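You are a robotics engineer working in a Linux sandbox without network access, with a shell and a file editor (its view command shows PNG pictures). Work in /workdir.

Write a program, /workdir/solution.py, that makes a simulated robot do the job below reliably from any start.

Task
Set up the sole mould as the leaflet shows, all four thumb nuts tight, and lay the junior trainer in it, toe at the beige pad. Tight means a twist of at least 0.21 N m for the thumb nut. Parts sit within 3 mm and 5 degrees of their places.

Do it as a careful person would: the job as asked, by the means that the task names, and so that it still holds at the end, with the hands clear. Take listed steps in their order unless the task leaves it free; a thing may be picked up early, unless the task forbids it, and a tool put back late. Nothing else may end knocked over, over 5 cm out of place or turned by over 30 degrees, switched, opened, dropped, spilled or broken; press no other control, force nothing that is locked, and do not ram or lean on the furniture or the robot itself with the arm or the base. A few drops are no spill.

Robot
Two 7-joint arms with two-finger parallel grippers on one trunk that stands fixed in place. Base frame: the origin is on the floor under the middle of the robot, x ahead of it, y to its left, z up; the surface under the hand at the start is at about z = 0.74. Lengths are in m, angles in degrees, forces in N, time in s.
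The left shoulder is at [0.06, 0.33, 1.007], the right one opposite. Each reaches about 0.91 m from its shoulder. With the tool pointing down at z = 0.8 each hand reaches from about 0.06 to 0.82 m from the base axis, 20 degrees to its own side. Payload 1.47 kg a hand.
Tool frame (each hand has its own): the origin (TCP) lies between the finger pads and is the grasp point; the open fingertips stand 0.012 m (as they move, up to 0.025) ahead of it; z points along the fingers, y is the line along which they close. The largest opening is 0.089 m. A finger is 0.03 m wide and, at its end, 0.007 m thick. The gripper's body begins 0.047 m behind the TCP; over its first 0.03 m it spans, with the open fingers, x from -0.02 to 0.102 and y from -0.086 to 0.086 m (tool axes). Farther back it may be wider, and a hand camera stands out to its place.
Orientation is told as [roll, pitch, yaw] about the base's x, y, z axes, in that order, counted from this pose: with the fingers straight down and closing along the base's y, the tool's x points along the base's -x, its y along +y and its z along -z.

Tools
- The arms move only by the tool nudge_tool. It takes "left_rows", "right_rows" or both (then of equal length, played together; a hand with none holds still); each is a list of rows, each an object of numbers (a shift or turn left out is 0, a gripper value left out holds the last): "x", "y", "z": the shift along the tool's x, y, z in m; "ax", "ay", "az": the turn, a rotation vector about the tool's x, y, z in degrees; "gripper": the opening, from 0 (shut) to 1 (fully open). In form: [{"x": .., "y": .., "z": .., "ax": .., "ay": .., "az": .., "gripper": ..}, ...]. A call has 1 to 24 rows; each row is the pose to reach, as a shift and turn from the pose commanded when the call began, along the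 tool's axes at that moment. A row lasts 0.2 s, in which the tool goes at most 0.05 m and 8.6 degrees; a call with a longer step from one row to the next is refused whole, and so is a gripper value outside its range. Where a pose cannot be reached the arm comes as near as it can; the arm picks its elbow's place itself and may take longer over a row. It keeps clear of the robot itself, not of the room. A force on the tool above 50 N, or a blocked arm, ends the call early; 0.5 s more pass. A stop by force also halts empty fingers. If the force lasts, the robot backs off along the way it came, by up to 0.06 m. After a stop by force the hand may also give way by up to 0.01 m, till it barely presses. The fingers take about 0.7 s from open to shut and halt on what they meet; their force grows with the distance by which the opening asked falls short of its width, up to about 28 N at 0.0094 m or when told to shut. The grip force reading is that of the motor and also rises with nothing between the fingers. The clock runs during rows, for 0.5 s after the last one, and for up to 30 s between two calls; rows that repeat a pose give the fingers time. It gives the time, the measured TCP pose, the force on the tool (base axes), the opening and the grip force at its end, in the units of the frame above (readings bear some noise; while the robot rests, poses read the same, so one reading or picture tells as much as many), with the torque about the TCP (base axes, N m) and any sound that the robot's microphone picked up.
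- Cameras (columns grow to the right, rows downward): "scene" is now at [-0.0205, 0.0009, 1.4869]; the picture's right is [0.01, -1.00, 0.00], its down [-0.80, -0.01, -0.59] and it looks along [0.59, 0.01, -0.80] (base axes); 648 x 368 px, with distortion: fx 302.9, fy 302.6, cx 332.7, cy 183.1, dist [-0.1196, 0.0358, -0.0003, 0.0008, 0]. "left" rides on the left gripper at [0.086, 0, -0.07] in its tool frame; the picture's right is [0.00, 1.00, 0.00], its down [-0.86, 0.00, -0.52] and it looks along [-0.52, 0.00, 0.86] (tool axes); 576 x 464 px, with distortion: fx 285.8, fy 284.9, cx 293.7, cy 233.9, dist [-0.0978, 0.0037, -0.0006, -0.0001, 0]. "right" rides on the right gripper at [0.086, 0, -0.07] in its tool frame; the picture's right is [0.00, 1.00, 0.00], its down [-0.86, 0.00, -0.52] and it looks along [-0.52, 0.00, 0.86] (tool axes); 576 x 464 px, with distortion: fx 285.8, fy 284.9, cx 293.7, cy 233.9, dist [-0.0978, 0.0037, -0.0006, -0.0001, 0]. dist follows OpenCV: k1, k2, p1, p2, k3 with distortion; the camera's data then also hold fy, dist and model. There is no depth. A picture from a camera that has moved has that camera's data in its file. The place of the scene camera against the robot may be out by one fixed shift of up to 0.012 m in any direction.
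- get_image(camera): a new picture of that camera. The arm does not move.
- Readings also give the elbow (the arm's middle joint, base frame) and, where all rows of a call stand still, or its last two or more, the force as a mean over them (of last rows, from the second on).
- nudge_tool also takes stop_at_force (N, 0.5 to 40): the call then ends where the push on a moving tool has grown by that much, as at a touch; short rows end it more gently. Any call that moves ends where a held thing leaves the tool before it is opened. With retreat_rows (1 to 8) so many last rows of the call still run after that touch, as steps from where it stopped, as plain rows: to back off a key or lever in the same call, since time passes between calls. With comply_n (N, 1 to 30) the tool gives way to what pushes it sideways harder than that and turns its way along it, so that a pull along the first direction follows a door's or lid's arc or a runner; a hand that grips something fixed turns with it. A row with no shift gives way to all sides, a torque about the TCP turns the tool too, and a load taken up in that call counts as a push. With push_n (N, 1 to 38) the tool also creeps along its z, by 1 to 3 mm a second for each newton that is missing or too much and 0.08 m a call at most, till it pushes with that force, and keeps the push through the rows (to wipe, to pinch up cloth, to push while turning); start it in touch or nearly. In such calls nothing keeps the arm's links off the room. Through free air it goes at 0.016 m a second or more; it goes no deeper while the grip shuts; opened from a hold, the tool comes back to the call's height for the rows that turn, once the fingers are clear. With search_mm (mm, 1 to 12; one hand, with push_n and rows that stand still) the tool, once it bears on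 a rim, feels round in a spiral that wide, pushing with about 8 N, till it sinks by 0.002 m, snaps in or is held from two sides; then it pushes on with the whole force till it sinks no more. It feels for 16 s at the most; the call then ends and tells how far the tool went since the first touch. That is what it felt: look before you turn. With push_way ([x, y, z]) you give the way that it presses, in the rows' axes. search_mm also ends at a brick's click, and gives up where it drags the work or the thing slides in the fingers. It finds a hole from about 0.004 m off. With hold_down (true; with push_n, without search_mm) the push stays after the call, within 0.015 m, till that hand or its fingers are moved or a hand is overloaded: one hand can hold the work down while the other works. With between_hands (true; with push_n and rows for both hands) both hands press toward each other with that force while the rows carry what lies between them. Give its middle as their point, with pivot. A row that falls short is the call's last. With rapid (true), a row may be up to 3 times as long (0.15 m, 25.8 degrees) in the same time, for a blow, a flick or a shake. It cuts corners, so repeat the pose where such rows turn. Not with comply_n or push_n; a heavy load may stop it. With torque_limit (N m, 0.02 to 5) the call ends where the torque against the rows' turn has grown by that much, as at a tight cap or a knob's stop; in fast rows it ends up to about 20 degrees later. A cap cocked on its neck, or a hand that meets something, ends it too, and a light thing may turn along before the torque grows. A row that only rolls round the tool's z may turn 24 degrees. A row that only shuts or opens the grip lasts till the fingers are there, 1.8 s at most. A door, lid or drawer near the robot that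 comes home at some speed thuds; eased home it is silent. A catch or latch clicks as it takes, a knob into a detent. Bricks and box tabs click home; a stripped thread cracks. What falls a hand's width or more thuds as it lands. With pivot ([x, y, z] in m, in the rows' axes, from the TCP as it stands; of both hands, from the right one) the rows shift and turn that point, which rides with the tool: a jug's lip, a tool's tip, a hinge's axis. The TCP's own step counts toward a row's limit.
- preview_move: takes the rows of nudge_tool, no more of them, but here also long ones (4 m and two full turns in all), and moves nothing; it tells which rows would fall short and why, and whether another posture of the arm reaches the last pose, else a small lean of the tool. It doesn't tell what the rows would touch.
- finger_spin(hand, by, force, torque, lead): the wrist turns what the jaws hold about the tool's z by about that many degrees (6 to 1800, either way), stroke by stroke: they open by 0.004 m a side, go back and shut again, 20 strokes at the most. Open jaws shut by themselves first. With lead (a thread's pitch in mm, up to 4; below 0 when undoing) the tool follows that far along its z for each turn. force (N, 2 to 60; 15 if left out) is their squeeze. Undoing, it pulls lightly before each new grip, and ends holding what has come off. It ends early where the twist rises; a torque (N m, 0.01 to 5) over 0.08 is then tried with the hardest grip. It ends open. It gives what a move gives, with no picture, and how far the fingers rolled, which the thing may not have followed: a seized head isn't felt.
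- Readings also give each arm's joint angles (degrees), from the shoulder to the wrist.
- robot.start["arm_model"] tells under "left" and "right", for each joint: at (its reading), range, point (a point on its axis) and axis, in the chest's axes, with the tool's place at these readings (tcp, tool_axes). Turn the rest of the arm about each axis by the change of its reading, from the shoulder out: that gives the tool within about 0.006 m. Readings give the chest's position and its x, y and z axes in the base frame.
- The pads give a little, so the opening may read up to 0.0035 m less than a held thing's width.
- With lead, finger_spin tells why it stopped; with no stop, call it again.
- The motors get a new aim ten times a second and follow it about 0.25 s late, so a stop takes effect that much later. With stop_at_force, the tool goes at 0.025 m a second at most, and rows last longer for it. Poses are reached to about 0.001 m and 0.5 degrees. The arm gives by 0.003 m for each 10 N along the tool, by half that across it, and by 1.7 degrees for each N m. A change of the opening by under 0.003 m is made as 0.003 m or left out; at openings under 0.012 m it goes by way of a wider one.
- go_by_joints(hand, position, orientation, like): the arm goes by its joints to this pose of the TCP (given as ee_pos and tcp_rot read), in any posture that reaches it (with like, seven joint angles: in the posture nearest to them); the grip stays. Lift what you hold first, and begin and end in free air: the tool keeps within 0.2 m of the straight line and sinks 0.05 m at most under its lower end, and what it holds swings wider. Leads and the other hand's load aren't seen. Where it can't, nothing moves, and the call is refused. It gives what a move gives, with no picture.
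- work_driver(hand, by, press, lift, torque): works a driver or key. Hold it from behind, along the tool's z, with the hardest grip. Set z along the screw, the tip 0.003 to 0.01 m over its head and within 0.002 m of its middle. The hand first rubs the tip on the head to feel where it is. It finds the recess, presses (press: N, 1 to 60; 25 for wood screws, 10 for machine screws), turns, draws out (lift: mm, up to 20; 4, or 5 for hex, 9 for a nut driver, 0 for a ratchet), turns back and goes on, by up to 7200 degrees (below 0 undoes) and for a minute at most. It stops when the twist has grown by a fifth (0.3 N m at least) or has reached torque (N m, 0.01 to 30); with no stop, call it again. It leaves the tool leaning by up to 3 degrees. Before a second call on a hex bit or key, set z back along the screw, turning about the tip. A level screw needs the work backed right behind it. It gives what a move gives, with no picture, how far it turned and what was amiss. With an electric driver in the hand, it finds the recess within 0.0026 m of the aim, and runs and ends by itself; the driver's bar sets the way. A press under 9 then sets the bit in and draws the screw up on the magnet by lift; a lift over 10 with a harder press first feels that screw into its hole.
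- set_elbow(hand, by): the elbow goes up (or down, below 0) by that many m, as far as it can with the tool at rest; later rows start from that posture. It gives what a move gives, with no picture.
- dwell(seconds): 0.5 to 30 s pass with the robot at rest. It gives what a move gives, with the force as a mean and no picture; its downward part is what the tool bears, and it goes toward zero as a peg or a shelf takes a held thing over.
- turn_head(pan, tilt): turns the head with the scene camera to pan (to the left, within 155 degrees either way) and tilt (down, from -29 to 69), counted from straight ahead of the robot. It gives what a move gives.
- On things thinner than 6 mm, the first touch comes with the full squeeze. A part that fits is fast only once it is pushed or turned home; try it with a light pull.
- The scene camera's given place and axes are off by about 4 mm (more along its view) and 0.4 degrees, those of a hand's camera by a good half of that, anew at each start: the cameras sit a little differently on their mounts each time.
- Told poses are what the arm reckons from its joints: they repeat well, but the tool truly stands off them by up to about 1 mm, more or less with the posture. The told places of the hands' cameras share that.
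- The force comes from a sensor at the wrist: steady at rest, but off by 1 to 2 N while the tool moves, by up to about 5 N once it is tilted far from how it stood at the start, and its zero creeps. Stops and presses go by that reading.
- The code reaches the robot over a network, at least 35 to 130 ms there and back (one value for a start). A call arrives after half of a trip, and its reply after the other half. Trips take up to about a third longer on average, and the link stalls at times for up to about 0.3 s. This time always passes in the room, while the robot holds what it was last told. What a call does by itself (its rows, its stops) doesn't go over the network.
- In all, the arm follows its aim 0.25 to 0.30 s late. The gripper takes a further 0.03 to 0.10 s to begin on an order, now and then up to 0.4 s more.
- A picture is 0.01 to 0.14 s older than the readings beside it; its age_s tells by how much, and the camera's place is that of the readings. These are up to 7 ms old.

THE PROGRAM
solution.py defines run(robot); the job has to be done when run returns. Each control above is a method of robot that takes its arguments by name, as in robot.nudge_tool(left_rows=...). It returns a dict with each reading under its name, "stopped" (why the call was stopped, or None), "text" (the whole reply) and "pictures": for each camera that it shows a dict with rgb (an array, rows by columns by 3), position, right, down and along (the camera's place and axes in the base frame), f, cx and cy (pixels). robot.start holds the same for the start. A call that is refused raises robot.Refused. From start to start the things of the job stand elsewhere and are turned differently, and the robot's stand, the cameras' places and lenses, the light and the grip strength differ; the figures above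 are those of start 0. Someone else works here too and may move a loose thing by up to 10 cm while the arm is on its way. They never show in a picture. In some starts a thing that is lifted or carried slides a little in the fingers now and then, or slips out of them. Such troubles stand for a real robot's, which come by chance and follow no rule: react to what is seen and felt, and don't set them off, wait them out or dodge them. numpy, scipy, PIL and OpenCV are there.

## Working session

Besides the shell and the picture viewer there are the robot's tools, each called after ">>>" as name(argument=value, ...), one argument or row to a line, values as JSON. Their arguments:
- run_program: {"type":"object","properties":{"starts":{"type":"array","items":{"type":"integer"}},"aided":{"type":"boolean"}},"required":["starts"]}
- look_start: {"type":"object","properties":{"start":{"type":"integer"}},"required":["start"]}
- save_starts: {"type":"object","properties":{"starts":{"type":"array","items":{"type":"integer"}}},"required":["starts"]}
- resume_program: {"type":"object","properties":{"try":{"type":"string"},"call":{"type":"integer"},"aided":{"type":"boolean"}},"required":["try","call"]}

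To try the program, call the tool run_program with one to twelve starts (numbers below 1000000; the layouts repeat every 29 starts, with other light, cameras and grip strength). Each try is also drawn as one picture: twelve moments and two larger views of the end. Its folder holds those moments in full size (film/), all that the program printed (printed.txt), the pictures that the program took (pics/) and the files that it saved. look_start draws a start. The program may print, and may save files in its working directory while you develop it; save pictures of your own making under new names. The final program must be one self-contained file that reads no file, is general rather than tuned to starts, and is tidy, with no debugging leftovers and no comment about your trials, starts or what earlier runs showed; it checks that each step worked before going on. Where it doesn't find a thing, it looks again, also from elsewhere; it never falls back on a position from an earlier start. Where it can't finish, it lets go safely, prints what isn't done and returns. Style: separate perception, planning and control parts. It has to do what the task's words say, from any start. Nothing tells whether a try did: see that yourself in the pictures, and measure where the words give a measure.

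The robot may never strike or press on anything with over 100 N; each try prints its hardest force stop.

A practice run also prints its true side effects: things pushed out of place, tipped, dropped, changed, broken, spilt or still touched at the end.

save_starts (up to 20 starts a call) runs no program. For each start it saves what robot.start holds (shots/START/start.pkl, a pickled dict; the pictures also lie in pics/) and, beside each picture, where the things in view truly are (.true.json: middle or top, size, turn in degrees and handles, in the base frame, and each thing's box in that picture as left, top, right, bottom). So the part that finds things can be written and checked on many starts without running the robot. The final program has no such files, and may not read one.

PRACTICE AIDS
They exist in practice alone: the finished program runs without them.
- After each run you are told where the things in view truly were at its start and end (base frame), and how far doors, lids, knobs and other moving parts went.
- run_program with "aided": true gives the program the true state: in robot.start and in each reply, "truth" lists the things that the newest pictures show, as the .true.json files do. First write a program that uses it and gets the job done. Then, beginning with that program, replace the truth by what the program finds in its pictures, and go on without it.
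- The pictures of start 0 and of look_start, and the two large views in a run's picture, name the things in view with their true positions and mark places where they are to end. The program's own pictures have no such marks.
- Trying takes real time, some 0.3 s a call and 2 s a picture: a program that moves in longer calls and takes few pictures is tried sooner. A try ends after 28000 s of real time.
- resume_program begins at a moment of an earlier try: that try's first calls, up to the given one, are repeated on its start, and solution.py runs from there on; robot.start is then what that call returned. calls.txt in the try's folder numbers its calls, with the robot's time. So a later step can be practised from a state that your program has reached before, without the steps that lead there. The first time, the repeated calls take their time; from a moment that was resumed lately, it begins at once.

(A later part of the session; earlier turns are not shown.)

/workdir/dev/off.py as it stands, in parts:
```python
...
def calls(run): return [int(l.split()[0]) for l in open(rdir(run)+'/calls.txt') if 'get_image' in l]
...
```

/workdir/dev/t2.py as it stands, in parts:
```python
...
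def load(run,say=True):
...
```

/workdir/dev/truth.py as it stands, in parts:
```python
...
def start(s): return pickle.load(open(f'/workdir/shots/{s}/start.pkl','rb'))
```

View /workdir/runs/029_start213/film.png

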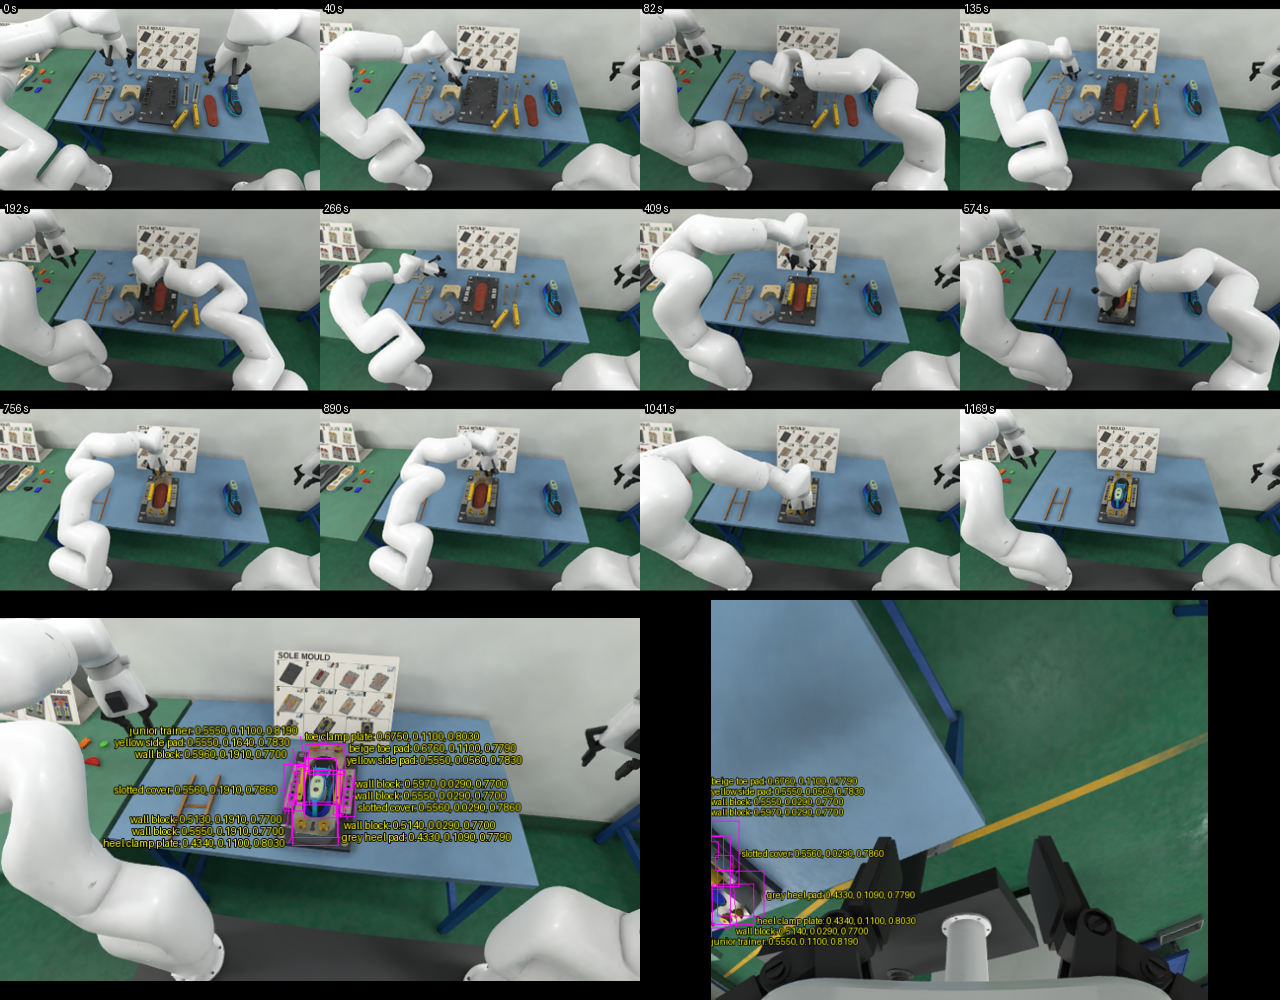

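```bash
cd /workdir/dev; cat parts/f_control.py
```

```text
# ======================================================================================
# Control
# ======================================================================================

ROW_NAMES = ("x", "y", "z", "ax", "ay", "az")
MOST_ROWS = 24
TOUCH = 4.5             # N, ends a guarded move
FULL_TORQUE = 0.32      # N m, leaves a margin over what counts as tight
PROOF_TORQUES = (0.28, 0.26, 0.24, 0.22, 0.22, 0.21, 0.21, 0.21)     # for fingers that slip before that


class Mishap(Exception):
    """A step went wrong in a way that a new look and another try may put right."""


class Arm:
    """One arm with its gripper and camera."""

    def __init__(self, robot, hand):
        self.robot, self.hand, self.readings = robot, hand, robot.start
        self.aim = self.pose          # the pose last commanded
        self.mount = np.eye(4)        # the camera's true pose against its told one
        self.table_colour = None
        self.cramped = False          # it has fallen short of a pose that it should reach

    def reading(self, name):
        return np.asarray(self.readings[f"{self.hand}_{name}"], float)

    @property
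    def pose(self):
        rotation = Rotation.from_euler("xyz", self.reading("tcp_rot"), degrees=True).as_matrix()
        return make_pose(self.reading("ee_pos"), rotation @ HAND_DOWN)

    @property
    def opening(self):
        return float(self.reading("gripper_width"))

    @property
    def gripping(self):
        """Whether there is anything between fingers that were told to shut."""
        return self.opening > 0.004

    @property
    def roll(self):
        """The wrist's roll, counted on the same side of its seam as the last joint."""
        joint = -side_of(self.hand) * self.reading("joint angles")[6]
        return joint + wrap(posture(self.hand, self.aim)[2] - joint)

    def twist(self, point):
        """The torque on the tool about the upright line through the point."""
        return (self.reading("ft_torque") + np.cross(self.pose[:3, 3] - point, self.reading("force")))[2]

    def look(self):
        picture = self.robot.get_image(camera=self.hand)["pictures"][self.hand]
        return View(picture, self.opening, self.mount, self.table_colour)

    def look_from(self, pose):
        self.move(pose)
        return self.look()

    def _rows(self, poses, opening):
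        steps = [inverse(self.aim) @ pose for pose in poses]
        rows = [dict(zip(ROW_NAMES, np.r_[step[:3, 3], turn_vector(step)].tolist())) for step in steps]
        if opening is not None:
            for row, width in zip(rows, np.broadcast_to(opening, len(rows))):
                row["gripper"] = float(np.clip(width / FULL_OPENING, 0, 1))
        return {f"{self.hand}_rows": rows}

    def follow(self, poses, opening=None, **options):
        """Plays the poses as rows and tells whether the tool got to the last."""
        for first in range(0, len(poses), MOST_ROWS):
            batch = poses[first:first + MOST_ROWS]
            self.readings = self.robot.nudge_tool(**self._rows(batch, opening), **options)
            if self.readings["stopped"]:
                self.aim = self.pose
                return False
            distance, angle = gap(self.pose, batch[-1])
            self.aim = blend(batch[-1], self.pose, 0.3 / max(1, distance / 0.002))
            if distance > 0.008 or angle > 4:
                return False
        return True

    def move(self, *goals, opening=None):
        return self.follow(sweep(self.hand, [self.aim, *goals], self.roll), opening)

    def slide(self, goal, step, opening=None, **options):
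        """A straight move in rows no longer than the step."""
        return self.follow(line(self.aim, goal, step), opening, **options)

    def feel(self, goal, step, force=TOUCH):
        """A straight move that ends at a touch."""
        return self.slide(goal, step, stop_at_force=force)

    def grip(self, opening):
        self.follow([self.aim], opening)

    def travel(self, goal, points, obstacles, opening=None):
        """Takes the points on the tool over the obstacles to the goal."""
        if not self.follow(route(self.hand, self.aim, goal, self.roll, points, obstacles), opening):
            self.cramped = not self.readings["stopped"]
            raise Mishap(f"the {self.hand} arm did not get through ({self.readings['stopped']})")

    def lift_elbow(self):
        """In free air, brings an elbow that has swung far aside back over the arm."""
        if self.cramped or abs(self.reading("joint angles")[2]) > 55:
            self.cramped = False
            offset = self.pose[:3, 3] - SHOULDERS[self.hand]
            inward = -side_of(self.hand) * np.degrees(np.arctan2(offset[1], offset[0]))
            with suppress(self.robot.Refused):
                self.readings = self.robot.go_by_joints(
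                    hand=self.hand, position=self.reading("ee_pos").tolist(),
                    orientation=self.reading("tcp_rot").tolist(), like=[inward, 0, 0, 90, 0, 80, 0])
                self.aim = self.pose


class Load:
    """A thing in an arm's grip."""

    def __init__(self, arm, plan):
        self.arm, self.plan, self.thing, self.shape = arm, plan, plan.thing, plan.thing.shape
        self.width = arm.opening if plan.grip.skew else plan.grip.width
        miss = inverse(arm.pose) @ plan.pick      # closing fingers take up all of it but that along the pads
        miss = make_pose(miss[:3, 3] * (1, 0, 1), turn(turn_vector(miss) * (0, 1, 0)))
        self.hold = self.taken = miss @ inverse(plan.grip.pose)       # the thing's pose in the tool frame

    @property
    def pose(self):
        return self.arm.pose @ self.hold

    @property
    def held(self):
        tolerance = 0.004 + (0.3 if self.shape.soft else 0.15) * self.width
        return self.arm.gripping and abs(self.arm.opening - self.width) < tolerance

    @property
    def grip(self):
        return Grip(inverse(self.hold), self.width)

    @property
    def points(self):
        return np.vstack([gripper_points(self.width), apply(self.hold, self.shape.hull)])

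    def tool_for(self, pose):
        return pose @ inverse(self.hold)

    def measure(self):
        """Sees how the thing sits between the fingers, and tells whether it has slid far."""
        tool, squash = self.arm.pose, max(99 - 100 * self.arm.opening / self.width, 0)
        self.thing.pose, view = self.pose, self.arm.look()
        if not self.held:
            raise Mishap(f"the {self.shape.name} has slipped")
        if self.shape.swings:
            if not -3 < find_swing(self.shape, self.pose, tool, view, squash) < 25:
                raise Mishap(f"the {self.shape.name} hangs askew")
            return False
        seen, slid = find_held(self.shape, tool @ self.taken, tool, view, squash)
        if seen.support < 0.4:
            raise Mishap(f"the {self.shape.name} is not in the fingers as it was taken")
        far = stray(self.shape, seen.pose, self.pose) > 0.004
        self.hold, self.thing.pose = inverse(tool) @ seen.pose, seen.pose
        if slid:
            self.taken = self.hold
        return far

    def carry(self, tool, obstacles):
        """Takes the tool to a place above this pose from which it can go straight down."""
        points = self.points
        self.arm.travel(lifted_clear(self.arm.hand, tool, points, obstacles), points, obstacles)

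    def lower(self, goal, entry):
        """Lowers the thing along its guides, giving way to them, and tells how high above the goal it ends."""
        arm, idle, stalls = self.arm, self.arm.reading("force"), 0
        while True:
            before = self.pose[2, 3] - goal[2, 3]
            arm.follow([raised(arm.aim, z - before) for z in descent(before, entry)], stop_at_force=TOUCH)
            height, push = self.pose[2, 3] - goal[2, 3], (arm.reading("force") - idle) * (1, 1, 0)
            stalls += before - height < 0.003
            if stalls == 3 or not self.held or not max(1.8, self.shape.give) * MM < height < entry:
                return height
            arm.slide(shifted(arm.aim, unit(push) * 0.0007 * min(np.linalg.norm(push), 1) + UP * 0.001), 0.002)

    def insert(self, goal, entry):
        """Puts the thing over its guides and down; where it lands on them, it tries a little aside."""
        across = self.tool_for(goal)[:3, 1]
        along = np.cross(across, UP)
        for x, y in ((0, 0), (1, 0), (-1, 0), (0, 1), (0, -1), (2, 0), (-2, 0), (0, 0)):
            aside = 0.0011 * (x * along + y * across)
            self.arm.slide(self.tool_for(shifted(goal, aside + UP * (entry + HOVER))), 0.01)
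            height = self.lower(goal, entry)
            self.measure()
            if max(height, stray(self.shape, self.pose, goal) - 0.002) < max(entry - 0.005, 0.003):
                return
            if height > entry + 0.004:
                break
            self.arm.slide(raised(self.arm.aim, entry + HOVER - height), 0.01)
        raise Mishap(f"the {self.shape.name} does not go in")

    def let_go(self):
        """Opens the fingers a little and draws them straight up, past the thing's top."""
        arm = self.arm
        depth = apply(self.pose, self.shape.hull)[:, 2].max() - apply(arm.aim, gripper_points(self.width))[:, 2].min()
        arm.grip(max(self.width, arm.opening) + self.shape.slack * MM)
        arm.slide(within_reach(arm.hand, raised(arm.aim, max(depth + 0.01, 0.045))), 0.015)


class Spinner:
    """Turns a nut down its stud with the fingers."""

    def __init__(self, arm, stud, strokes, turned):
        self.arm, self.strokes, self.opening = arm, strokes, strokes.grip.width + 0.008
        self.stud = stud @ flat_pose(0, 0, 0, strokes.heading)
        self.angle = 0.0        # of the hand, from the start of a stroke
        self.turned = turned    # of the nut, in all

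    def nut_pose(self, further=0.0):
        sunk = min((self.turned + further) / 360 * THREAD_PITCH, (THREAD_START - NUT_DOWN) * MM)
        return raised(self.stud, -sunk)

    def tool_at(self, angle, further=0.0):
        return self.nut_pose(further) @ flat_pose(0, 0, 0, -angle) @ self.strokes.grip.pose

    def _swing(self, by, gripping, pace, **options):
        """Turns the hand about the stud at so many degrees a row and tells whether it got all the way."""
        pace = min(pace, 7.5) if self.strokes.grip.lean else pace
        steps = np.linspace(0, by, int(abs(by) / pace) + 2)[1:]
        done = self.arm.follow([self.tool_at(self.angle + step, step * gripping) for step in steps],
                               rapid=bool(pace > 8), **options)
        reached = -yaw_of(inverse(self.stud) @ self.arm.aim @ inverse(self.strokes.grip.pose))
        made = by / 2 + wrap(reached - self.angle - by / 2)
        self.angle += made
        self.turned += made * gripping
        return done

    def _new_grip(self, back, squeeze):
        """Opens, goes back by this angle and closes again; gives the torque that the closing has put on."""
        self.arm.grip(self.opening)
        self._swing(-back, gripping=False, pace=20)
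        idle = self.arm.twist(self.stud[:3, 3])
        self.arm.grip(squeeze)
        return self.arm.twist(self.stud[:3, 3]) - idle

    def _meets(self, torque):
        """A slow stroke with the hardest grip, which tells whether the nut stood against this torque.

        Fingers that slip open while they still turn: at rest on a corner they would twist the nut back.
        """
        limit = max(torque - self._new_grip(self.angle, 0), 0.1)
        self._swing(61, gripping=True, pace=3, opening=[0] * 16 + [self.opening] * 5, torque_limit=float(limit))
        return "torque" in (self.arm.readings["stopped"] or "") and self.arm.gripping

    def engage(self):
        return self.arm.feel(self.tool_at(0.0), 0.004)

    def run_down(self):
        """Turns with a light grip, going back by whole flats, until the nut bears on the plate."""
        while self.turned < 3600:
            self._new_grip(30 * ((self.angle + 5) // 30), self.strokes.grip.width - 0.006)
            free = self._swing(self.strokes.length - self.angle, gripping=True, pace=20, torque_limit=0.1)
            if not free and self.turned > 1500:
                return True
        return False

    def draw_tight(self):
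        """Turns on until two fresh grips have met the full torque, or else until the nut is proved tight."""
        met = 0
        for _ in range(4):
            met += self._meets(FULL_TORQUE)
            if met == 2:
                return True
        proved = any(self._meets(torque) for torque in PROOF_TORQUES)
        return self._meets(FULL_TORQUE) or proved

    def leave(self):
        self.arm.grip(self.opening)
        self.arm.slide(within_reach(self.arm.hand, raised(self.arm.aim, 0.04)), 0.015)
```

```bash
cd /workdir/dev; cat > seq.py <<'E'
import sys,json,glob,os
run=sys.argv[1]; d='/workdir/runs/'+run
L=[l.split() for l in open(d+'/calls.txt')]
prev=0; buf=[]
for l in L:
    n,t,name=int(l[0]),float(l[1]),l[3]
    if name=='get_image':
        f=glob.glob(f'{d}/pics/{n:03d}_*.json')[0]; j=json.load(open(f))
        print(n,f'{t:.0f}s',os.path.basename(f)[4],[round(v,3) for v in j['position']],'<-',' '.join(buf)); buf=[]
    else: buf.append(f'{t-prev:.1f}' + ('J' if name!='nudge_tool' else ''))
    prev=t
print(buf)
E
python3 seq.py 029_start213 | cut -c1-220
```

```text
Traceback (most recent call last):
  File "/workdir/dev/seq.py", line 8, in <module>
    f=glob.glob(f'{d}/pics/{n:03d}_*.json')[0]; j=json.load(open(f))
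      ~~~~~~~~~~~~~~~~~~~~~~~~~~~~~~~~~~~~~^^^
IndexError: list index out of range
```

```bash
cd /workdir/dev; grep -n "def pic" -A8 rv.py; ls ../runs/029_start213/pics | grep png | head -20; grep get_image ../runs/029_start213/calls.txt | head -12
```

```text
5:def pic(run,n):
6-    ns=[int(l.split()[0]) for l in open(rdir(run)+'/calls.txt') if 'get_image' in l]
7-    fs=sorted((f for f in glob.glob(f'{rdir(run)}/pics/*.png') if '/000_' not in f),key=lambda f:int(os.path.basename(f).split('_')[0]))
8-    f=fs[ns.index(n)-len(ns)]; d=json.load(open(f[:-3]+'json')); d['rgb']=cv2.imread(f)[...,::-1]; return d
9-def recs(run): return pickle.load(open(f'{rdir(run)}/rec.pkl','rb'))
10-def view(run,r):
11-    v=View(pic(run,r['n']),r['opening'],table_colour=r['colour']); v.told=r['told']; v.pose=r['pose']; return v
12-def crop(v,S,size=330,extra=(),pad=1.5):
13-    uv=v.project(apply(S[0].pose,S[0].shape.edges[:,:3])); uv=uv[uv[:,0]>-90]; lo,hi=np.maximum(uv.min(0),0),np.minimum(uv.max(0),(576,464))
000_left.png
000_right.png
000_scene.png
012_left.png
014_left.png
016_left.png
020_left.png
023_left.png
025_left.png
028_left.png
030_left.png
034_right.png
036_right.png
039_right.png
043_right.png
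046_right.png
048_right.png
051_right.png
053_right.png
058_left.png
8 23.3 s get_image
10 24.9 s get_image
12 26.6 s get_image
15 37.9 s get_image
17 40.5 s get_image
19 43.4 s get_image
21 46.2 s get_image
23 48.9 s get_image
26 60.2 s get_image
28 61.9 s get_image
30 64.3 s get_image
33 73.8 s get_image
```

```bash
cd /workdir/dev; cat > seq.py <<'E'
import sys,json,glob,os
run=sys.argv[1]; d='/workdir/runs/'+run
L=[l.split() for l in open(d+'/calls.txt')]
fs=sorted((f for f in glob.glob(f'{d}/pics/*.json') if '/000_' not in f),key=lambda f:int(os.path.basename(f).split('_')[0]))
prev=0; buf=[]; k=0
for l in L:
    n,t,name=int(l[0]),float(l[1]),l[3]
    if name=='get_image':
        f=fs[k]; k+=1; j=json.load(open(f))
        print(n,f'{t:.0f}s',os.path.basename(f).split('_')[1][0],[round(v,3) for v in j['position']],'<-',' '.join(buf)); buf=[]
    else: buf.append(f'{t-prev:.1f}' + ('J' if name!='nudge_tool' else ''))
    prev=t
print(buf)
E
python3 seq.py 029_start213 | cut -c1-200 | sed -n 17,200p
```

```text
44 107s l [0.552, -0.196, 0.909] <- 16.7 5.5
46 109s l [0.551, -0.195, 0.849] <- 2.0
52 118s l [0.6, 0.111, 0.878] <- 0.8 1.4 1.7 1.4 3.5
55 121s l [0.599, 0.11, 0.852] <- 1.0 1.8
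58 124s l [0.599, 0.11, 0.898] <- 1.4 1.4
60 128s l [0.757, 0.486, 0.929] <- 3.6
62 130s l [0.758, 0.486, 0.869] <- 2.6
68 139s l [0.641, 0.192, 0.886] <- 1.6 1.8 1.2 1.3 3.1
71 142s l [0.642, 0.192, 0.867] <- 0.8 2.0
74 145s l [0.642, 0.192, 0.912] <- 1.0 1.3
76 148s l [0.798, 0.534, 0.941] <- 3.5
78 151s l [0.804, 0.541, 0.882] <- 2.7
84 161s l [0.626, 0.03, 0.901] <- 1.6 1.8 1.0 1.4 4.4
87 164s l [0.628, 0.03, 0.879] <- 0.8 2.2
90 167s l [0.627, 0.03, 0.924] <- 1.0 1.4
93 176s r [0.793, -0.022, 0.949] <- 4.5 4.8
95 179s r [0.809, -0.014, 0.893] <- 2.6
101 188s r [0.656, 0.192, 0.935] <- 1.6 1.8 1.0 1.5 3.5
104 192s r [0.655, 0.192, 0.889] <- 1.2 2.2
107 194s r [0.654, 0.192, 0.934] <- 1.0 1.4
110 203s l [0.751, 0.265, 0.95] <- 5.6 3.6
112 205s l [0.766, 0.257, 0.892] <- 2.0
118 214s l [0.655, 0.03, 0.936] <- 0.8 1.8 1.2 1.3 3.5
121 217s l [0.654, 0.03, 0.892] <- 1.2 2.2
124 220s l [0.654, 0.03, 0.936] <- 1.0 1.4
126 223s l [0.792, 0.276, 0.928] <- 3.4
128 226s l [0.794, 0.276, 0.869] <- 2.6
134 235s l [0.599, 0.191, 0.91] <- 1.6 1.7 1.0 1.4 3.3
143 245s l [0.6, 0.191, 0.87] <- 1.2 2.2 0.8 1.2 1.0 1.2 0.8 1.2
146 247s l [0.598, 0.191, 0.914] <- 1.0 1.4
148 252s l [0.812, 0.57, 0.952] <- 5.0
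150 255s l [0.853, 0.549, 0.912] <- 2.7
159 267s l [0.727, 0.394, 0.936] <- 1.6 1.8 1.2 1.5 2.4 1.4 0.9 1.4
161 272s l [0.804, 0.435, 0.929] <- 4.5
163 274s l [0.804, 0.435, 0.871] <- 1.9
169 282s l [0.599, 0.03, 0.912] <- 0.8 1.8 1.2 1.3 3.7
172 286s l [0.599, 0.029, 0.866] <- 1.2 2.6
175 289s l [0.598, 0.029, 0.911] <- 1.0 1.3
177 292s l [0.699, -0.049, 0.913] <- 2.9
179 294s l [0.7, -0.049, 0.853] <- 2.7
185 302s l [0.64, 0.03, 0.901] <- 1.6 1.6 1.2 1.4 2.0
188 305s l [0.64, 0.029, 0.88] <- 1.0 1.9
191 308s l [0.64, 0.029, 0.926] <- 1.0 1.4
193 310s l [0.696, -0.119, 0.925] <- 2.5
195 312s l [0.703, -0.121, 0.866] <- 2.2
201 321s l [0.628, 0.191, 0.915] <- 0.8 1.6 1.2 1.4 3.4
204 324s l [0.628, 0.191, 0.893] <- 0.8 2.2
207 326s l [0.628, 0.191, 0.939] <- 1.0 1.4
209 329s l [0.477, -0.061, 0.955] <- 2.9
211 331s l [0.476, -0.06, 0.895] <- 2.0
217 339s l [0.64, 0.165, 0.933] <- 0.8 1.8 1.0 1.4 3.0
220 343s l [0.639, 0.165, 0.889] <- 1.2 2.4
223 345s l [0.639, 0.165, 0.934] <- 1.0 1.4
226 353s r [0.527, -0.093, 0.954] <- 3.7 4.1
228 355s r [0.527, -0.094, 0.894] <- 1.9
234 363s r [0.64, 0.058, 0.931] <- 0.8 1.8 1.2 1.4 2.6
241 371s r [0.642, 0.057, 0.888] <- 1.2 1.9 0.8 1.2 0.8 1.8
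244 373s r [0.641, 0.057, 0.933] <- 1.0 1.4
247 383s l [0.59, 0.211, 0.941] <- 4.8 5.1
249 385s l [0.589, 0.21, 0.879] <- 1.9
260 401s l [0.59, 0.21, 0.909] <- 0.8 1.8 1.7 1.4 2.6 0.8 2.6 2.0 1.0 1.4
262 404s l [0.473, 0.054, 1.043] <- 3.1
264 409s l [0.645, 0.07, 1.044] <- 4.9
266 414s l [0.544, 0.209, 1.043] <- 4.9
268 418s l [0.579, 0.382, 0.94] <- 4.4
270 420s l [0.579, 0.382, 0.88] <- 2.0
276 429s l [0.698, 0.196, 0.944] <- 0.8 1.9 1.6 1.4 2.8
279 434s l [0.699, 0.196, 0.876] <- 0.8 4.6
282 437s l [0.698, 0.196, 0.921] <- 1.0 1.4
286 449s r [0.337, 0.347, 0.94] <- 4.1 5.9 2.2
288 452s r [0.338, 0.349, 0.881] <- 2.6
294 461s r [0.412, 0.197, 0.944] <- 1.6 2.0 1.7 1.4 2.6
297 466s r [0.412, 0.196, 0.875] <- 0.8 4.5
300 470s r [0.412, 0.196, 0.919] <- 2.1 1.4
303 478s l [0.637, 0.47, 0.92] <- 5.2 2.6
305 480s l [0.638, 0.461, 0.861] <- 1.8
311 490s l [0.7, 0.196, 0.92] <- 0.9 1.3 1.7 1.4 4.5
314 493s l [0.7, 0.196, 0.892] <- 0.9 2.5
317 495s l [0.701, 0.196, 0.937] <- 1.0 1.4
319 500s l [0.711, 0.674, 0.905] <- 4.2
321 502s l [0.711, 0.675, 0.845] <- 2.7
328 516s l [0.409, 0.025, 0.92] <- 1.6 1.4 1.7 1.4 5.6 2.4
331 520s l [0.411, 0.025, 0.893] <- 0.8 2.6
334 522s l [0.41, 0.025, 0.939] <- 1.0 1.4
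336 525s l [0.475, 0.052, 1.044] <- 3.1
338 530s l [0.645, 0.07, 1.043] <- 4.9
340 535s l [0.545, 0.208, 1.044] <- 4.9
343 548s r [0.807, -0.167, 0.921] <- 8.9 4.1
345 551s r [0.808, -0.165, 0.864] <- 2.6
351 561s r [0.452, 0.216, 0.927] <- 1.6 2.0 1.2 1.3 3.9
360 570s r [0.451, 0.216, 0.917] <- 0.9 1.6 0.8 1.4 0.8 1.3 0.7 1.3
364 574s r [0.45, 0.215, 0.912] <- 0.8 0.8 2.2
367 577s r [0.449, 0.214, 0.96] <- 1.5 1.3
369 582s r [0.823, -0.355, 0.924] <- 4.9
371 584s r [0.823, -0.353, 0.866] <- 2.0
383 608s l [0.369, -0.024, 1.013] <- 0.8 2.0 1.7 1.4 3.6 0.8 0.9 1.4 4.2 5.5 1.8
385 613s l [0.539, -0.049, 1.013] <- 4.9
387 618s l [0.475, 0.111, 1.013] <- 4.9
390 628s l [0.475, 0.052, 1.044] <- 7.4 2.8
392 633s l [0.646, 0.071, 1.042] <- 4.8
394 638s l [0.546, 0.209, 1.043] <- 4.9
397 650s r [0.581, -0.005, 0.923] <- 8.3 4.3
399 652s r [0.583, -0.008, 0.863] <- 1.9
405 660s r [0.469, 0.142, 0.934] <- 0.8 2.0 1.4 1.4 2.4
408 663s r [0.469, 0.142, 0.913] <- 0.8 2.0
411 666s r [0.468, 0.143, 0.958] <- 1.0 1.4
413 670s r [0.841, -0.231, 0.944] <- 4.1
415 672s r [0.858, -0.232, 0.889] <- 2.6
421 681s r [0.752, 0.103, 0.951] <- 1.6 2.0 0.9 1.4 3.1
424 684s r [0.752, 0.103, 0.937] <- 0.8 1.8
427 686s r [0.751, 0.103, 0.981] <- 1.0 1.4
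429 690s r [0.808, -0.168, 0.951] <- 3.0
431 692s r [0.831, -0.161, 0.896] <- 2.6
437 702s r [0.732, 0.177, 0.96] <- 1.6 1.7 1.2 2.2 3.4
440 705s r [0.732, 0.178, 0.947] <- 0.8 2.0
443 708s r [0.732, 0.178, 0.99] <- 1.0 1.4
647 1138s r [0.688, -0.313, 0.998] <- 5.7 4.8 1.8 0.8 0.8 1.0 4.6 1.5 3.4 1.0 4.1 1.0 3.6 1.0 3.3 1.0 3.4 1.0 3.9 1.0 3.4 0.9 3.9 1.0 3.5 1.0 3.4 0.9 3.4 1.0 3.4 1.4 3.4 1.2 4.6 0.9 3.6 1.0 0.9 1.0 0.
649 1140s r [0.688, -0.314, 0.937] <- 2.0
654 1147s r [0.687, -0.314, 0.929] <- 1.0 3.1 1.4 1.4
657 1154s r [0.448, 0.11, 0.971] <- 5.6 1.5
660 1158s r [0.448, 0.109, 0.92] <- 0.8 3.7
663 1161s r [0.448, 0.11, 0.974] <- 1.2 1.4
['5.5', '2.6']
```

```bash
cd /workdir; cat > solution.py <<'E'
def run(robot):
    print(robot.start["text"])
    for camera in ("left", "scene"):
        robot.get_image(camera=camera)
E
sed -n 247,262p runs/029_start213/calls.txt
```

```text
247 382.9 s get_image
248 384.8 s nudge_tool
249 384.8 s get_image
250 385.6 s nudge_tool
251 387.4 s nudge_tool
252 389.1 s nudge_tool
253 390.5 s nudge_tool
254 393.1 s nudge_tool
255 393.9 s nudge_tool
256 396.5 s nudge_tool
257 398.5 s nudge_tool
258 399.5 s nudge_tool
259 400.9 s nudge_tool
260 400.9 s get_image
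261 404.0 s nudge_tool
262 404.0 s get_image
```

>>> resume_program(
  try="029_start213",
  call=254,
)

```text
start 213: the program ran to its end; ended at 393 s after 2 calls; force stops 1, the hardest at 50 N; side effects: mould toe pad is still touched; picture: runs/030_start213/film.png
truly, at the start (base frame, m): brown sole pad middle [0.507, -0.199, 0.745], turned -85.0 degrees; wall block middle [0.715, 0.284, 0.752], turned 61.0 degrees; wall block middle [0.743, 0.346, 0.752], turned -145.0 degrees; wall block middle [0.754, -0.039, 0.752], turned 112.0 degrees; wall block middle [0.753, 0.488, 0.752], turned 135.0 degrees; wall block middle [0.68, 0.449, 0.752], turned -65.0 degrees; wall block middle [0.855, 0.547, 0.752], turned -27.0 degrees; slotted cover middle [0.613, -0.049, 0.744], turned -91.0 degrees; slotted cover middle [0.632, -0.112, 0.744], turned -97.0 degrees; yellow side pad middle [0.402, -0.021, 0.765], turned -119.0 degrees; yellow side pad middle [0.439, -0.104, 0.765], turned -84.0 degrees; grey heel pad middle [0.411, 0.298, 0.761], turned -48.0 degrees; beige toe pad middle [0.563, 0.295, 0.761], turned -87.0 degrees; heel clamp plate middle [0.686, 0.589, 0.743], turned 88.0 degrees; toe clamp plate middle [0.556, 0.474, 0.752], turned 176.0 degrees; junior trainer middle [0.581, -0.329, 0.791], turned 98.0 degrees
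truly, at the end (base frame, m): brown sole pad middle [0.555, 0.11, 0.763], turned -90.0 degrees; wall block middle [0.597, 0.029, 0.77], turned 90.0 degrees; wall block middle [0.513, 0.191, 0.77], turned -90.0 degrees; wall block middle [0.596, 0.191, 0.77], turned 90.0 degrees; wall block middle [0.555, 0.029, 0.77], turned 90.0 degrees; wall block middle [0.555, 0.191, 0.77], turned -90.0 degrees; wall block middle [0.514, 0.029, 0.77], turned -90.0 degrees; slotted cover middle [0.556, 0.029, 0.786], turned -90.0 degrees; slotted cover middle [0.556, 0.191, 0.786], turned -90.0 degrees; yellow side pad middle [0.555, 0.164, 0.783], turned -90.0 degrees; yellow side pad middle [0.555, 0.056, 0.783], turned -90.0 degrees; grey heel pad middle [0.411, 0.298, 0.761], turned -48.0 degrees; beige toe pad middle [0.664, 0.13, 0.841], turned -90.0 degrees; heel clamp plate middle [0.686, 0.589, 0.743], turned 88.0 degrees; toe clamp plate middle [0.556, 0.474, 0.752], turned 176.0 degrees; junior trainer middle [0.581, -0.329, 0.791], turned 98.0 degrees
time: 393.1
left_ee_pos: [0.687, 0.13, 0.8729]
left_tcp_rot: [0.3, -0.5, 90.0]
left_force: [-0.5, 2.4, -2.3]
left_ft_torque: [0.03, -0.04, 0.0]
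left_gripper_width: 0.0544
left_finger_force: 27.4
left_joint angles: [7.3, 44.3, 16.4, 69.9, -12.7, 68.0, -65.8]
left_elbow: [0.297, 0.2849, 1.182]
right_ee_pos: [0.5113, -0.5599, 1.0305]
right_tcp_rot: [0.0, 0.0, 153.0]
right_force: [0.1, 0.1, -0.1]
right_ft_torque: [-0.02, 0.01, -0.01]
right_gripper_width: 0.0236
right_finger_force: 0.1
right_joint angles: [-9.4, 5.7, -18.6, 100.1, 1.9, 74.5, -1.4]
right_elbow: [0.1349, -0.3591, 1.2938]
left joints allow a turn about the tool's z of: [120.0, -260.0]
chest position: [0.0, -0.0001, 1.007]
chest axes: [[1.0, -0.0001, -0.0001], [0.0001, 1.0, -0.0001], [0.0001, 0.0001, 1.0]]
head pan, tilt: [7.2, 52.5]
stops so far: 1, the hardest at 50 N
stopped in row 10 (left hand): the force on the tool passed its limit at 50 N (the readings are from after the stop); the commanded pose is now the measured one
```

```bash
cd /workdir; cp dev/solution_good_029.py solution.py; ls runs | tail -3; cat dev/parts/e_planner.py
```

```text
029_start222
029_start223
030_start213
STATIONS = [np.array([x, 0.27 * y, TABLE_Z])
            for x, last in ((0.45, 2), (0.6, 1.5), (0.76, 2)) for y in np.arange(-last, last + 1)]

LEANS = (0, 8, -8, 16, -16, 24, -24, 32, -32, 40, -40, 48, -48, 55, -55)
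SKEWS = (0, 12, -12, 24, -24, 36, -36)
HOVER = 0.007           # above the guides, where a thing is lined up
LIFT = 0.04             # straight up from where it lay
LEAST_ROOM = 1.4
AWKWARD = 9             # a cost above which another way is sought


@dataclass(eq=False)
class Grip:
    pose: np.ndarray                # of the tool, in the thing's frame
    width: float
    lean: float = 0.0
    cost: float = 0.0
    approach: np.ndarray = None     # the tool's pose before the closing fingers turn the thing square
    skew: float = 0.0


def site_grips(shape, site, side, lean):
    """The grip at this site and, for far things, the same one from somewhat aside."""
    outline = np.vstack([along_outline(rim, 0, 0.5)[:, :3] for rim in [shape.bulk[-1][0]] + shape.holes])
    pad = np.array([(x, 0, z) for x in range(-15, 16) for z in range(-39, 1)]) * MM
    frame = flat_pose(site.x * MM, site.y * MM, site.low * MM, site.heading + side)
    rotation = turn((0, lean, 0)) @ HAND_DOWN
    along, _, height = rotation @ pad.T
    depth = shape.top - site.low * MM
    touching = along[height - height.min() <= depth]
    x, y, _ = apply(inverse(frame), outline).T
    between = y[(np.abs(x) <= np.ptp(touching) / 2) & (np.abs(y) <= site.span * MM / 2)]
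    tip = np.array([-(touching.min() + touching.max()) / 2, (between.min() + between.max()) / 2, -height.min()])
    tool = make_pose(tip - rotation[:, 2] * fingertip(np.ptp(between)), rotation)
    if shape.righted:       # the fingers have to clear the table after the quarter turn as well
        up = frame[:3, :3].T @ shape.righted_axes[1]
        corners = apply(inverse(shape.righting) @ frame, tip + pad[[39, -1]] @ rotation.T)
        if up @ rotation[:, 2] < 0:
            tool = shifted(tool, up * max((2 - shape.give) * MM - corners[:, 2].min(), 0))
    cost = site.handicap + (lean / 30) ** 2 * (1 + 0.01 / depth)
    if shape.swings and (frame @ tool)[1, 0] > 0:       # its swing shows only from over the heel
        cost += 4
    return [Grip(frame @ tool, np.ptp(between), lean, cost + 7 * np.sqrt(abs(skew)),
                 frame @ flat_pose(0, 0, 0, skew) @ tool, skew)
            for skew in (SKEWS if abs(lean) >= 40 and shape.symmetry and not shape.righted else [0])]


@cache
def grips(shape):
    """All ways to hold a shape: at each site or just by its rim, either way round, upright or leaning."""
    shallow = [replace(site, low=shape.height - 4, handicap=site.handicap + 30)
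               for site in shape.sites if not shape.soft]
    return [grip for site, side, lean in itertools.product(dict.fromkeys(shape.sites + shallow), (-90, 90), LEANS)
            if not 0 < abs(lean) < site.least_lean for grip in site_grips(shape, site, side, lean)]


def strain(hand, poses, rise):
    """How awkward tool poses are, with the way straight up from them; infinite if out of reach."""
    stretch, bend, roll = posture(hand, poses)
    stretch = np.maximum(stretch, posture(hand, make_pose(UP * rise) @ poses)[0])
    cost = 0.8 * (roll / 160) ** 4 + 25 * np.maximum(stretch - 0.625, 0) + 0.3 * np.maximum(15 - bend, 0)
    askew, downward, camera = np.abs(poses[..., 2, 1]), -poses[..., 2, 2], poses[..., 2, :] @ (0.102, 0, -0.047, 1)
    fine = (stretch < REACH) & (bend > 3) & (np.abs(roll) < 160) & (askew < 0.7) & (downward > 0.5) & (camera > TABLE_Z)
    return np.where(fine, cost + 3 * askew ** 2, np.inf)


def room_for(points, obstacles):
    """The least room (mm) between the points and the table or any obstacle."""
    least = min(FAR, 3 * (points[:, 2].min() - TABLE_Z) / MM)
    low, high = points.min(0), points.max(0)
    for thing in obstacles:
        reach = thing.shape.extent + FAR * MM
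        top = thing.place[2] + thing.shape.top + 0.07 + reach * np.linalg.norm(thing.pose[2, :2])
        if low[2] < top and (low[:2] - reach < thing.place[:2]).all() and (thing.place[:2] < high[:2] + reach).all():
            least = min(least, thing.room(points[points[:, 2] < top]).min())
    return least


def crowding(room):
    return 0.5 * max(4.5 - room, 0) if room >= LEAST_ROOM else np.inf


def take_room(scene, thing, tool, grip):
    """The cost of reaching down to a thing among its neighbours, and the best opening for it."""
    tool = raised(tool, thing.shape.give * MM + max(TABLE_Z - thing.place[2], 0))
    shut = room_for(apply(tool, gripper_points(grip.width)), scene.obstacles(without=thing))
    choices = []
    for extra, handicap in ((9, 0.0), (4, 0.3), (1, 0.6)):
        opening = min(grip.width + (thing.shape.slack + extra + 0.6 * abs(grip.skew)) * MM, FULL_OPENING)
        room = min(shut, room_for(apply(tool, gripper_points(opening)), scene.obstacles()))
        choices.append((crowding(room) + handicap, opening))
        if room >= min(shut, 4.5):
            break
    return min(choices)


def put_room(scene, thing, tool, width):
    """The cost of letting go with the tool at this pose; a thin thing may be let go a little higher."""
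    tool = raised(tool, 1.5 * thing.shape.give * MM)
    return crowding(min(room_for(apply(tool, gripper_points(opening)), scene.obstacles(without=thing))
                        for opening in (width, width + thing.shape.slack * MM)))


def cheapest(costs, extra_cost):
    """The index with the least sum of its cost and its extra cost, which is worked out sparingly."""
    best = np.inf, None
    for index in np.argsort(costs):
        if costs[index] >= best[0]:
            break
        best = min(best, (costs[index] + extra_cost(index), index), key=lambda pair: pair[0])
    return best


@dataclass(eq=False)
class Plan:
    """How one hand takes a thing to a seat."""
    hand: str
    thing: Sighting
    grip: Grip
    pick: np.ndarray        # the tool's pose as it takes the thing
    opening: float
    seat: Seat
    goal: np.ndarray        # the thing's pose in the seat
    cost: float


def seat_poses(scene, hand, seats):
    return [(seat, goal) for seat in seats for goal in seat.shape.alike(scene.moulds[hand] @ seat.pose)]


def plan_put(scene, hand, thing, grip, seats, roll):
    """The best seat for a thing held in this grip, as (cost, seat, the thing's pose there), or None."""
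    goals = seat_poses(scene, hand, seats)
    puts = np.array([goal for _, goal in goals]) @ grip.pose
    costs = strain(hand, puts, seats[0].entry + HOVER) + np.abs(posture(hand, puts)[2] - roll) / 400
    cost, best = cheapest(costs, lambda k: put_room(scene, thing, puts[k], grip.width))
    return None if best is None else (cost, *goals[best])


def plan_grip(scene, hand, thing, grip, seats, roll):
    """The best plan with this one grip, or None."""
    picks = np.array(thing.shape.alike(thing.pose)) @ grip.approach
    costs = strain(hand, picks, LIFT) + np.abs(posture(hand, picks)[2] - roll) / 400
    cost, best = cheapest(costs, lambda k: take_room(scene, thing, picks[k], grip)[0])
    put = best is not None and plan_put(scene, hand, thing, grip, seats, posture(hand, picks[best])[2])
    if not put:
        return None
    opening = take_room(scene, thing, picks[best], grip)[1]
    return Plan(hand, thing, grip, picks[best], opening, put[1], put[2], grip.cost + cost + put[0])


def plan_direct(scene, things, seats, rolls, barred=()):
    """The best way to take one of the things to one of the seats; rolls holds the hands on offer."""
    shape = seats[0].shape
    tools = np.array([grip.pose for grip in grips(shape)])[:, None]
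    approaches = np.array([grip.approach for grip in grips(shape)])[:, None]
    choices, bounds, plans = [], [], {}
    for hand in rolls:
        goals = np.array([goal for _, goal in seat_poses(scene, hand, seats)])
        put = strain(hand, goals @ tools, seats[0].entry + HOVER).min(1)
        for thing in things:
            pick = strain(hand, np.array(shape.alike(thing.pose)) @ approaches, LIFT).min(1)
            for grip, cost in zip(grips(shape), pick + put):
                if (hand, thing, grip) not in barred and not (grip.skew and seats[0].entry):
                    choices.append((hand, thing, grip, seats, rolls[hand]))
                    bounds.append(grip.cost + cost)

    def surplus(index):
        plans[index] = plan_grip(scene, *choices[index])
        return plans[index].cost - bounds[index] if plans[index] else np.inf

    return plans.get(cheapest(bounds, surplus)[1])


def free_spots(scene, thing, near, wanted=0.03):
    """A dozen places on the table for the thing however it is turned; first those with the room wanted to spare."""
    cell, free = scene.grid[0, 1, 0] - scene.grid[0, 0, 0], scene.table.copy()
    for other in scene.obstacles(without=thing):
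        free &= other.room(scene.grid) > 2
    free = cv2.copyMakeBorder(free.astype(np.uint8), 1, 1, 1, 1, cv2.BORDER_CONSTANT)
    spare = cv2.distanceTransform(free, cv2.DIST_L2, 5)[1:-1, 1:-1] * cell - thing.shape.extent
    cost = np.linalg.norm(scene.grid[..., :2] - near[:2], axis=2) + 5 * np.maximum(wanted - spare, 0)
    cost[spare < 0] = np.inf
    for _ in itertools.takewhile(lambda _: np.isfinite(cost).any(), range(12)):
        spot = scene.grid[np.unravel_index(cost.argmin(), cost.shape)]
        yield spot
        cost[np.linalg.norm(scene.grid - spot, axis=2) < 0.06] = np.inf


def open_spots(scene, thing):
    """Free places on the thing's side of the mould, well away from everything."""
    return free_spots(scene, thing, np.array([0.57, np.copysign(0.3, thing.place[1])]), 0.07)


def table_seat(scene, shape, spot, yaw, lie=np.eye(4)):
    return Seat(shape, inverse(scene.moulds[HANDS[0]]) @ flat_pose(*spot, yaw) @ lie)


def table_yaws(shape):
    return np.arange(0, 360 / (shape.symmetry or 360), 30)


def plan_righting(scene, thing, rolls, barred, spots=None):
    """A plan that lays a thing which has fallen over on a free place, turned by a quarter toward upright."""
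    shape = thing.shape

    def leads_on(spot, yaw):
        onward = plan_righting(scene, Sighting(shape.righted, flat_pose(*spot, yaw)), rolls, (), [spot])
        return onward and onward.cost < AWKWARD

    for spot in spots or open_spots(scene, thing):
        seats = [table_seat(scene, shape, spot, yaw, inverse(shape.righting)) for yaw in range(0, 360, 30)
                 if not shape.righted.righted or leads_on(spot, yaw)]
        if plan := seats and plan_direct(scene, [thing], seats, rolls, barred):
            return plan
    return None


def plan_onward(scene, things, seats, rolls, barred):
    if things[0].shape.righted:
        return plan_righting(scene, things[0], rolls, barred)
    return plan_direct(scene, things, seats, rolls, barred)


def plan_relay(scene, thing, seats, rolls, barred):
    """A plan that lays the thing on the table where there is a good way onward for it."""
    shape, lies, plans = thing.shape, thing.pose, []
    way = scene.fixtures[0].place - (0.06, 0, 0) - thing.place
    near = thing.place + unit(way) * min(np.linalg.norm(way), 0.2)
    for spot in open_spots(scene, thing) if shape.righted else free_spots(scene, thing, near):
        for yaw in table_yaws(shape):
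            first = plan_direct(scene, [thing], [table_seat(scene, shape, spot, yaw)], rolls, barred)
            thing.pose = flat_pose(*spot, yaw)
            onward = first and plan_onward(scene, [thing], seats, rolls, barred)
            thing.pose = lies
            if onward:
                first.cost = 0.6 * first.cost + onward.cost + 3
                plans.append(first)
        if any(plan.cost < 15 + 0.6 * plan.grip.cost for plan in plans):
            break
    return min(plans, key=lambda plan: plan.cost, default=None)


def can_take(scene, thing):
    """Whether any hand gets its fingers round the thing."""
    for hand, grip in itertools.product(HANDS, grips(thing.shape)):
        picks = np.array(thing.shape.alike(thing.pose)) @ grip.approach
        for pick in picks[np.isfinite(strain(hand, picks, LIFT))]:
            if np.isfinite(take_room(scene, thing, pick, grip)[0]):
                return True
    return False


def plan_clearing(scene, thing, rolls, barred):
    """A plan that lays aside a neighbour of a thing which the fingers do not get round; best one that frees it."""
    def frees(other):
        cleared = copy(scene)
        cleared.loose = [kept for kept in scene.loose if kept is not other]
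        return can_take(cleared, thing)

    rooms = {other: other.room(apply(thing.pose, thing.shape.hull)).min() for other in scene.loose}
    neighbours = [other for other in rooms if other is not thing and rooms[other] < FAR and can_take(scene, other)]
    for other in sorted(neighbours, key=lambda other: (not frees(other), rooms[other])):
        for spot in open_spots(scene, other):
            seats = [table_seat(scene, other.shape, spot, yaw) for yaw in table_yaws(other.shape)]
            if plan := plan_direct(scene, [other], seats, rolls, barred):
                return plan
    return None


def plan_transfer(scene, seats, rolls, barred):
    """The next move toward filling the seats; what has fallen over or on something comes first."""
    loose = [thing for thing in scene.loose if thing.shape.kind is seats[0].shape]
    free = [thing for thing in loose if can_take(scene, thing)]
    upright = [thing for thing in free if not thing.shape.righted]
    for things in filter(None, [[thing] for thing in free if thing.amiss] + [upright]):
        plans = [plan_onward(scene, things, seats, rolls, barred)]
        if not plans[0] or plans[0].cost > AWKWARD:
            plans += [plan_relay(scene, thing, seats, rolls, barred) for thing in things]
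        if any(plans):
            return min(filter(None, plans), key=lambda plan: plan.cost)
    clearings = (plan_clearing(scene, thing, rolls, barred) for thing in loose if thing not in free)
    return next(filter(None, clearings), None)


def plan_set_down(scene, plan, held, roll):
    """Where to lay a thing down again, as its pose and the tool's: where it lay, or on a free place near that."""
    shape, lay = plan.thing.shape, plan.pick @ inverse(plan.grip.approach)
    places = ([table_seat(scene, shape, spot, yaw) for yaw in table_yaws(shape)]
              for spot in free_spots(scene, plan.thing, lay[:3, 3]))
    first = [[table_seat(scene, shape, lay[:3, 3], yaw_of(lay))]] if lay[2, 3] < TABLE_Z + 0.002 else []
    for seats, grip in ((seats, grip) for seats in itertools.chain(first, places) for grip in (held, plan.grip)):
        if put := plan_put(scene, plan.hand, plan.thing, grip, seats, roll):
            return put[2], put[2] @ grip.pose
    return lay, plan.pick


def lifted_clear(hand, pose, points, obstacles, room=24):
    """The tool's pose, raised within reach until the points on the tool have this much room."""
    while room_for(apply(within_reach(hand, pose), points), obstacles) < room:
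        pose = raised(pose, 0.004)
    return within_reach(hand, pose)


def route(hand, start, goal, roll, points, obstacles):
    """Rows from start to goal that rise once, no sooner and no higher than the points on the tool need."""
    def climb(rows):
        z = -np.inf
        for row in rows:
            z = lifted_clear(hand, raised(row, max(z - row[2, 3], 0)), points, obstacles, room=36)[2, 3]
            yield z

    rows = [start] + sweep(hand, [start, goal], roll)
    heights = maximum_filter1d(np.minimum(list(climb(rows)), list(climb(rows[::-1]))[::-1]), 3)
    over = [within_reach(hand, raised(row, z - row[2, 3])) for row, z in zip(rows, heights)]
    return sweep(hand, [start, over[0], *over, over[-1], goal], roll)


def descent(height, entry):
    """Heights on the way down into a seat: close together where the thing may touch."""
    heights = []
    while height > 0.0005:
        near = min(abs(height - entry), height) < 0.005
        height = max(height - (0.002 if near else 0.004), 0.0)
        heights.append(height)
    return heights


@dataclass
class Strokes:
    """How a hand turns a nut: its grip, the heading at which a stroke begins, and the stroke's length."""
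    hand: str
    grip: Grip
    heading: float
    length: float


def plan_strokes(scene, seat):
    """The strokes that run the nut in this seat down soonest, and the most upright ones for tightening it."""
    headings, plans = np.arange(360, -360, -15), []
    for hand, grip in itertools.product(HANDS, grips(NUT)[:len(LEANS)]):
        tools = np.array([scene.moulds[hand] @ seat.pose @ flat_pose(0, 0, 0, yaw) @ grip.pose for yaw in headings])
        free = np.isfinite(strain(hand, tools, 0.02)) & (np.abs(posture(hand, tools)[2]) < 145)
        if abs(grip.lean) > 40 or free.sum() < 10:
            continue
        for k in np.nonzero(free[:24])[0]:
            low = raised(tools[k], (NUT_DOWN - THREAD_START) * MM)
            free[k::24] = np.isfinite(put_room(scene, scene.fitted[seat], low, grip.width + 0.004))
        for first in range(24):
            length = min(30 * ((np.argmin(np.r_[free[first:], False]) - 1) // 2), 270)
            if length >= 60:
                plans.append(Strokes(hand, grip, headings[first], length))
    plans.sort(key=lambda strokes: strokes.grip.cost + 240 / strokes.length)
    return plans and (plans[0], min(plans, key=lambda strokes: abs(strokes.grip.lean)))
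```

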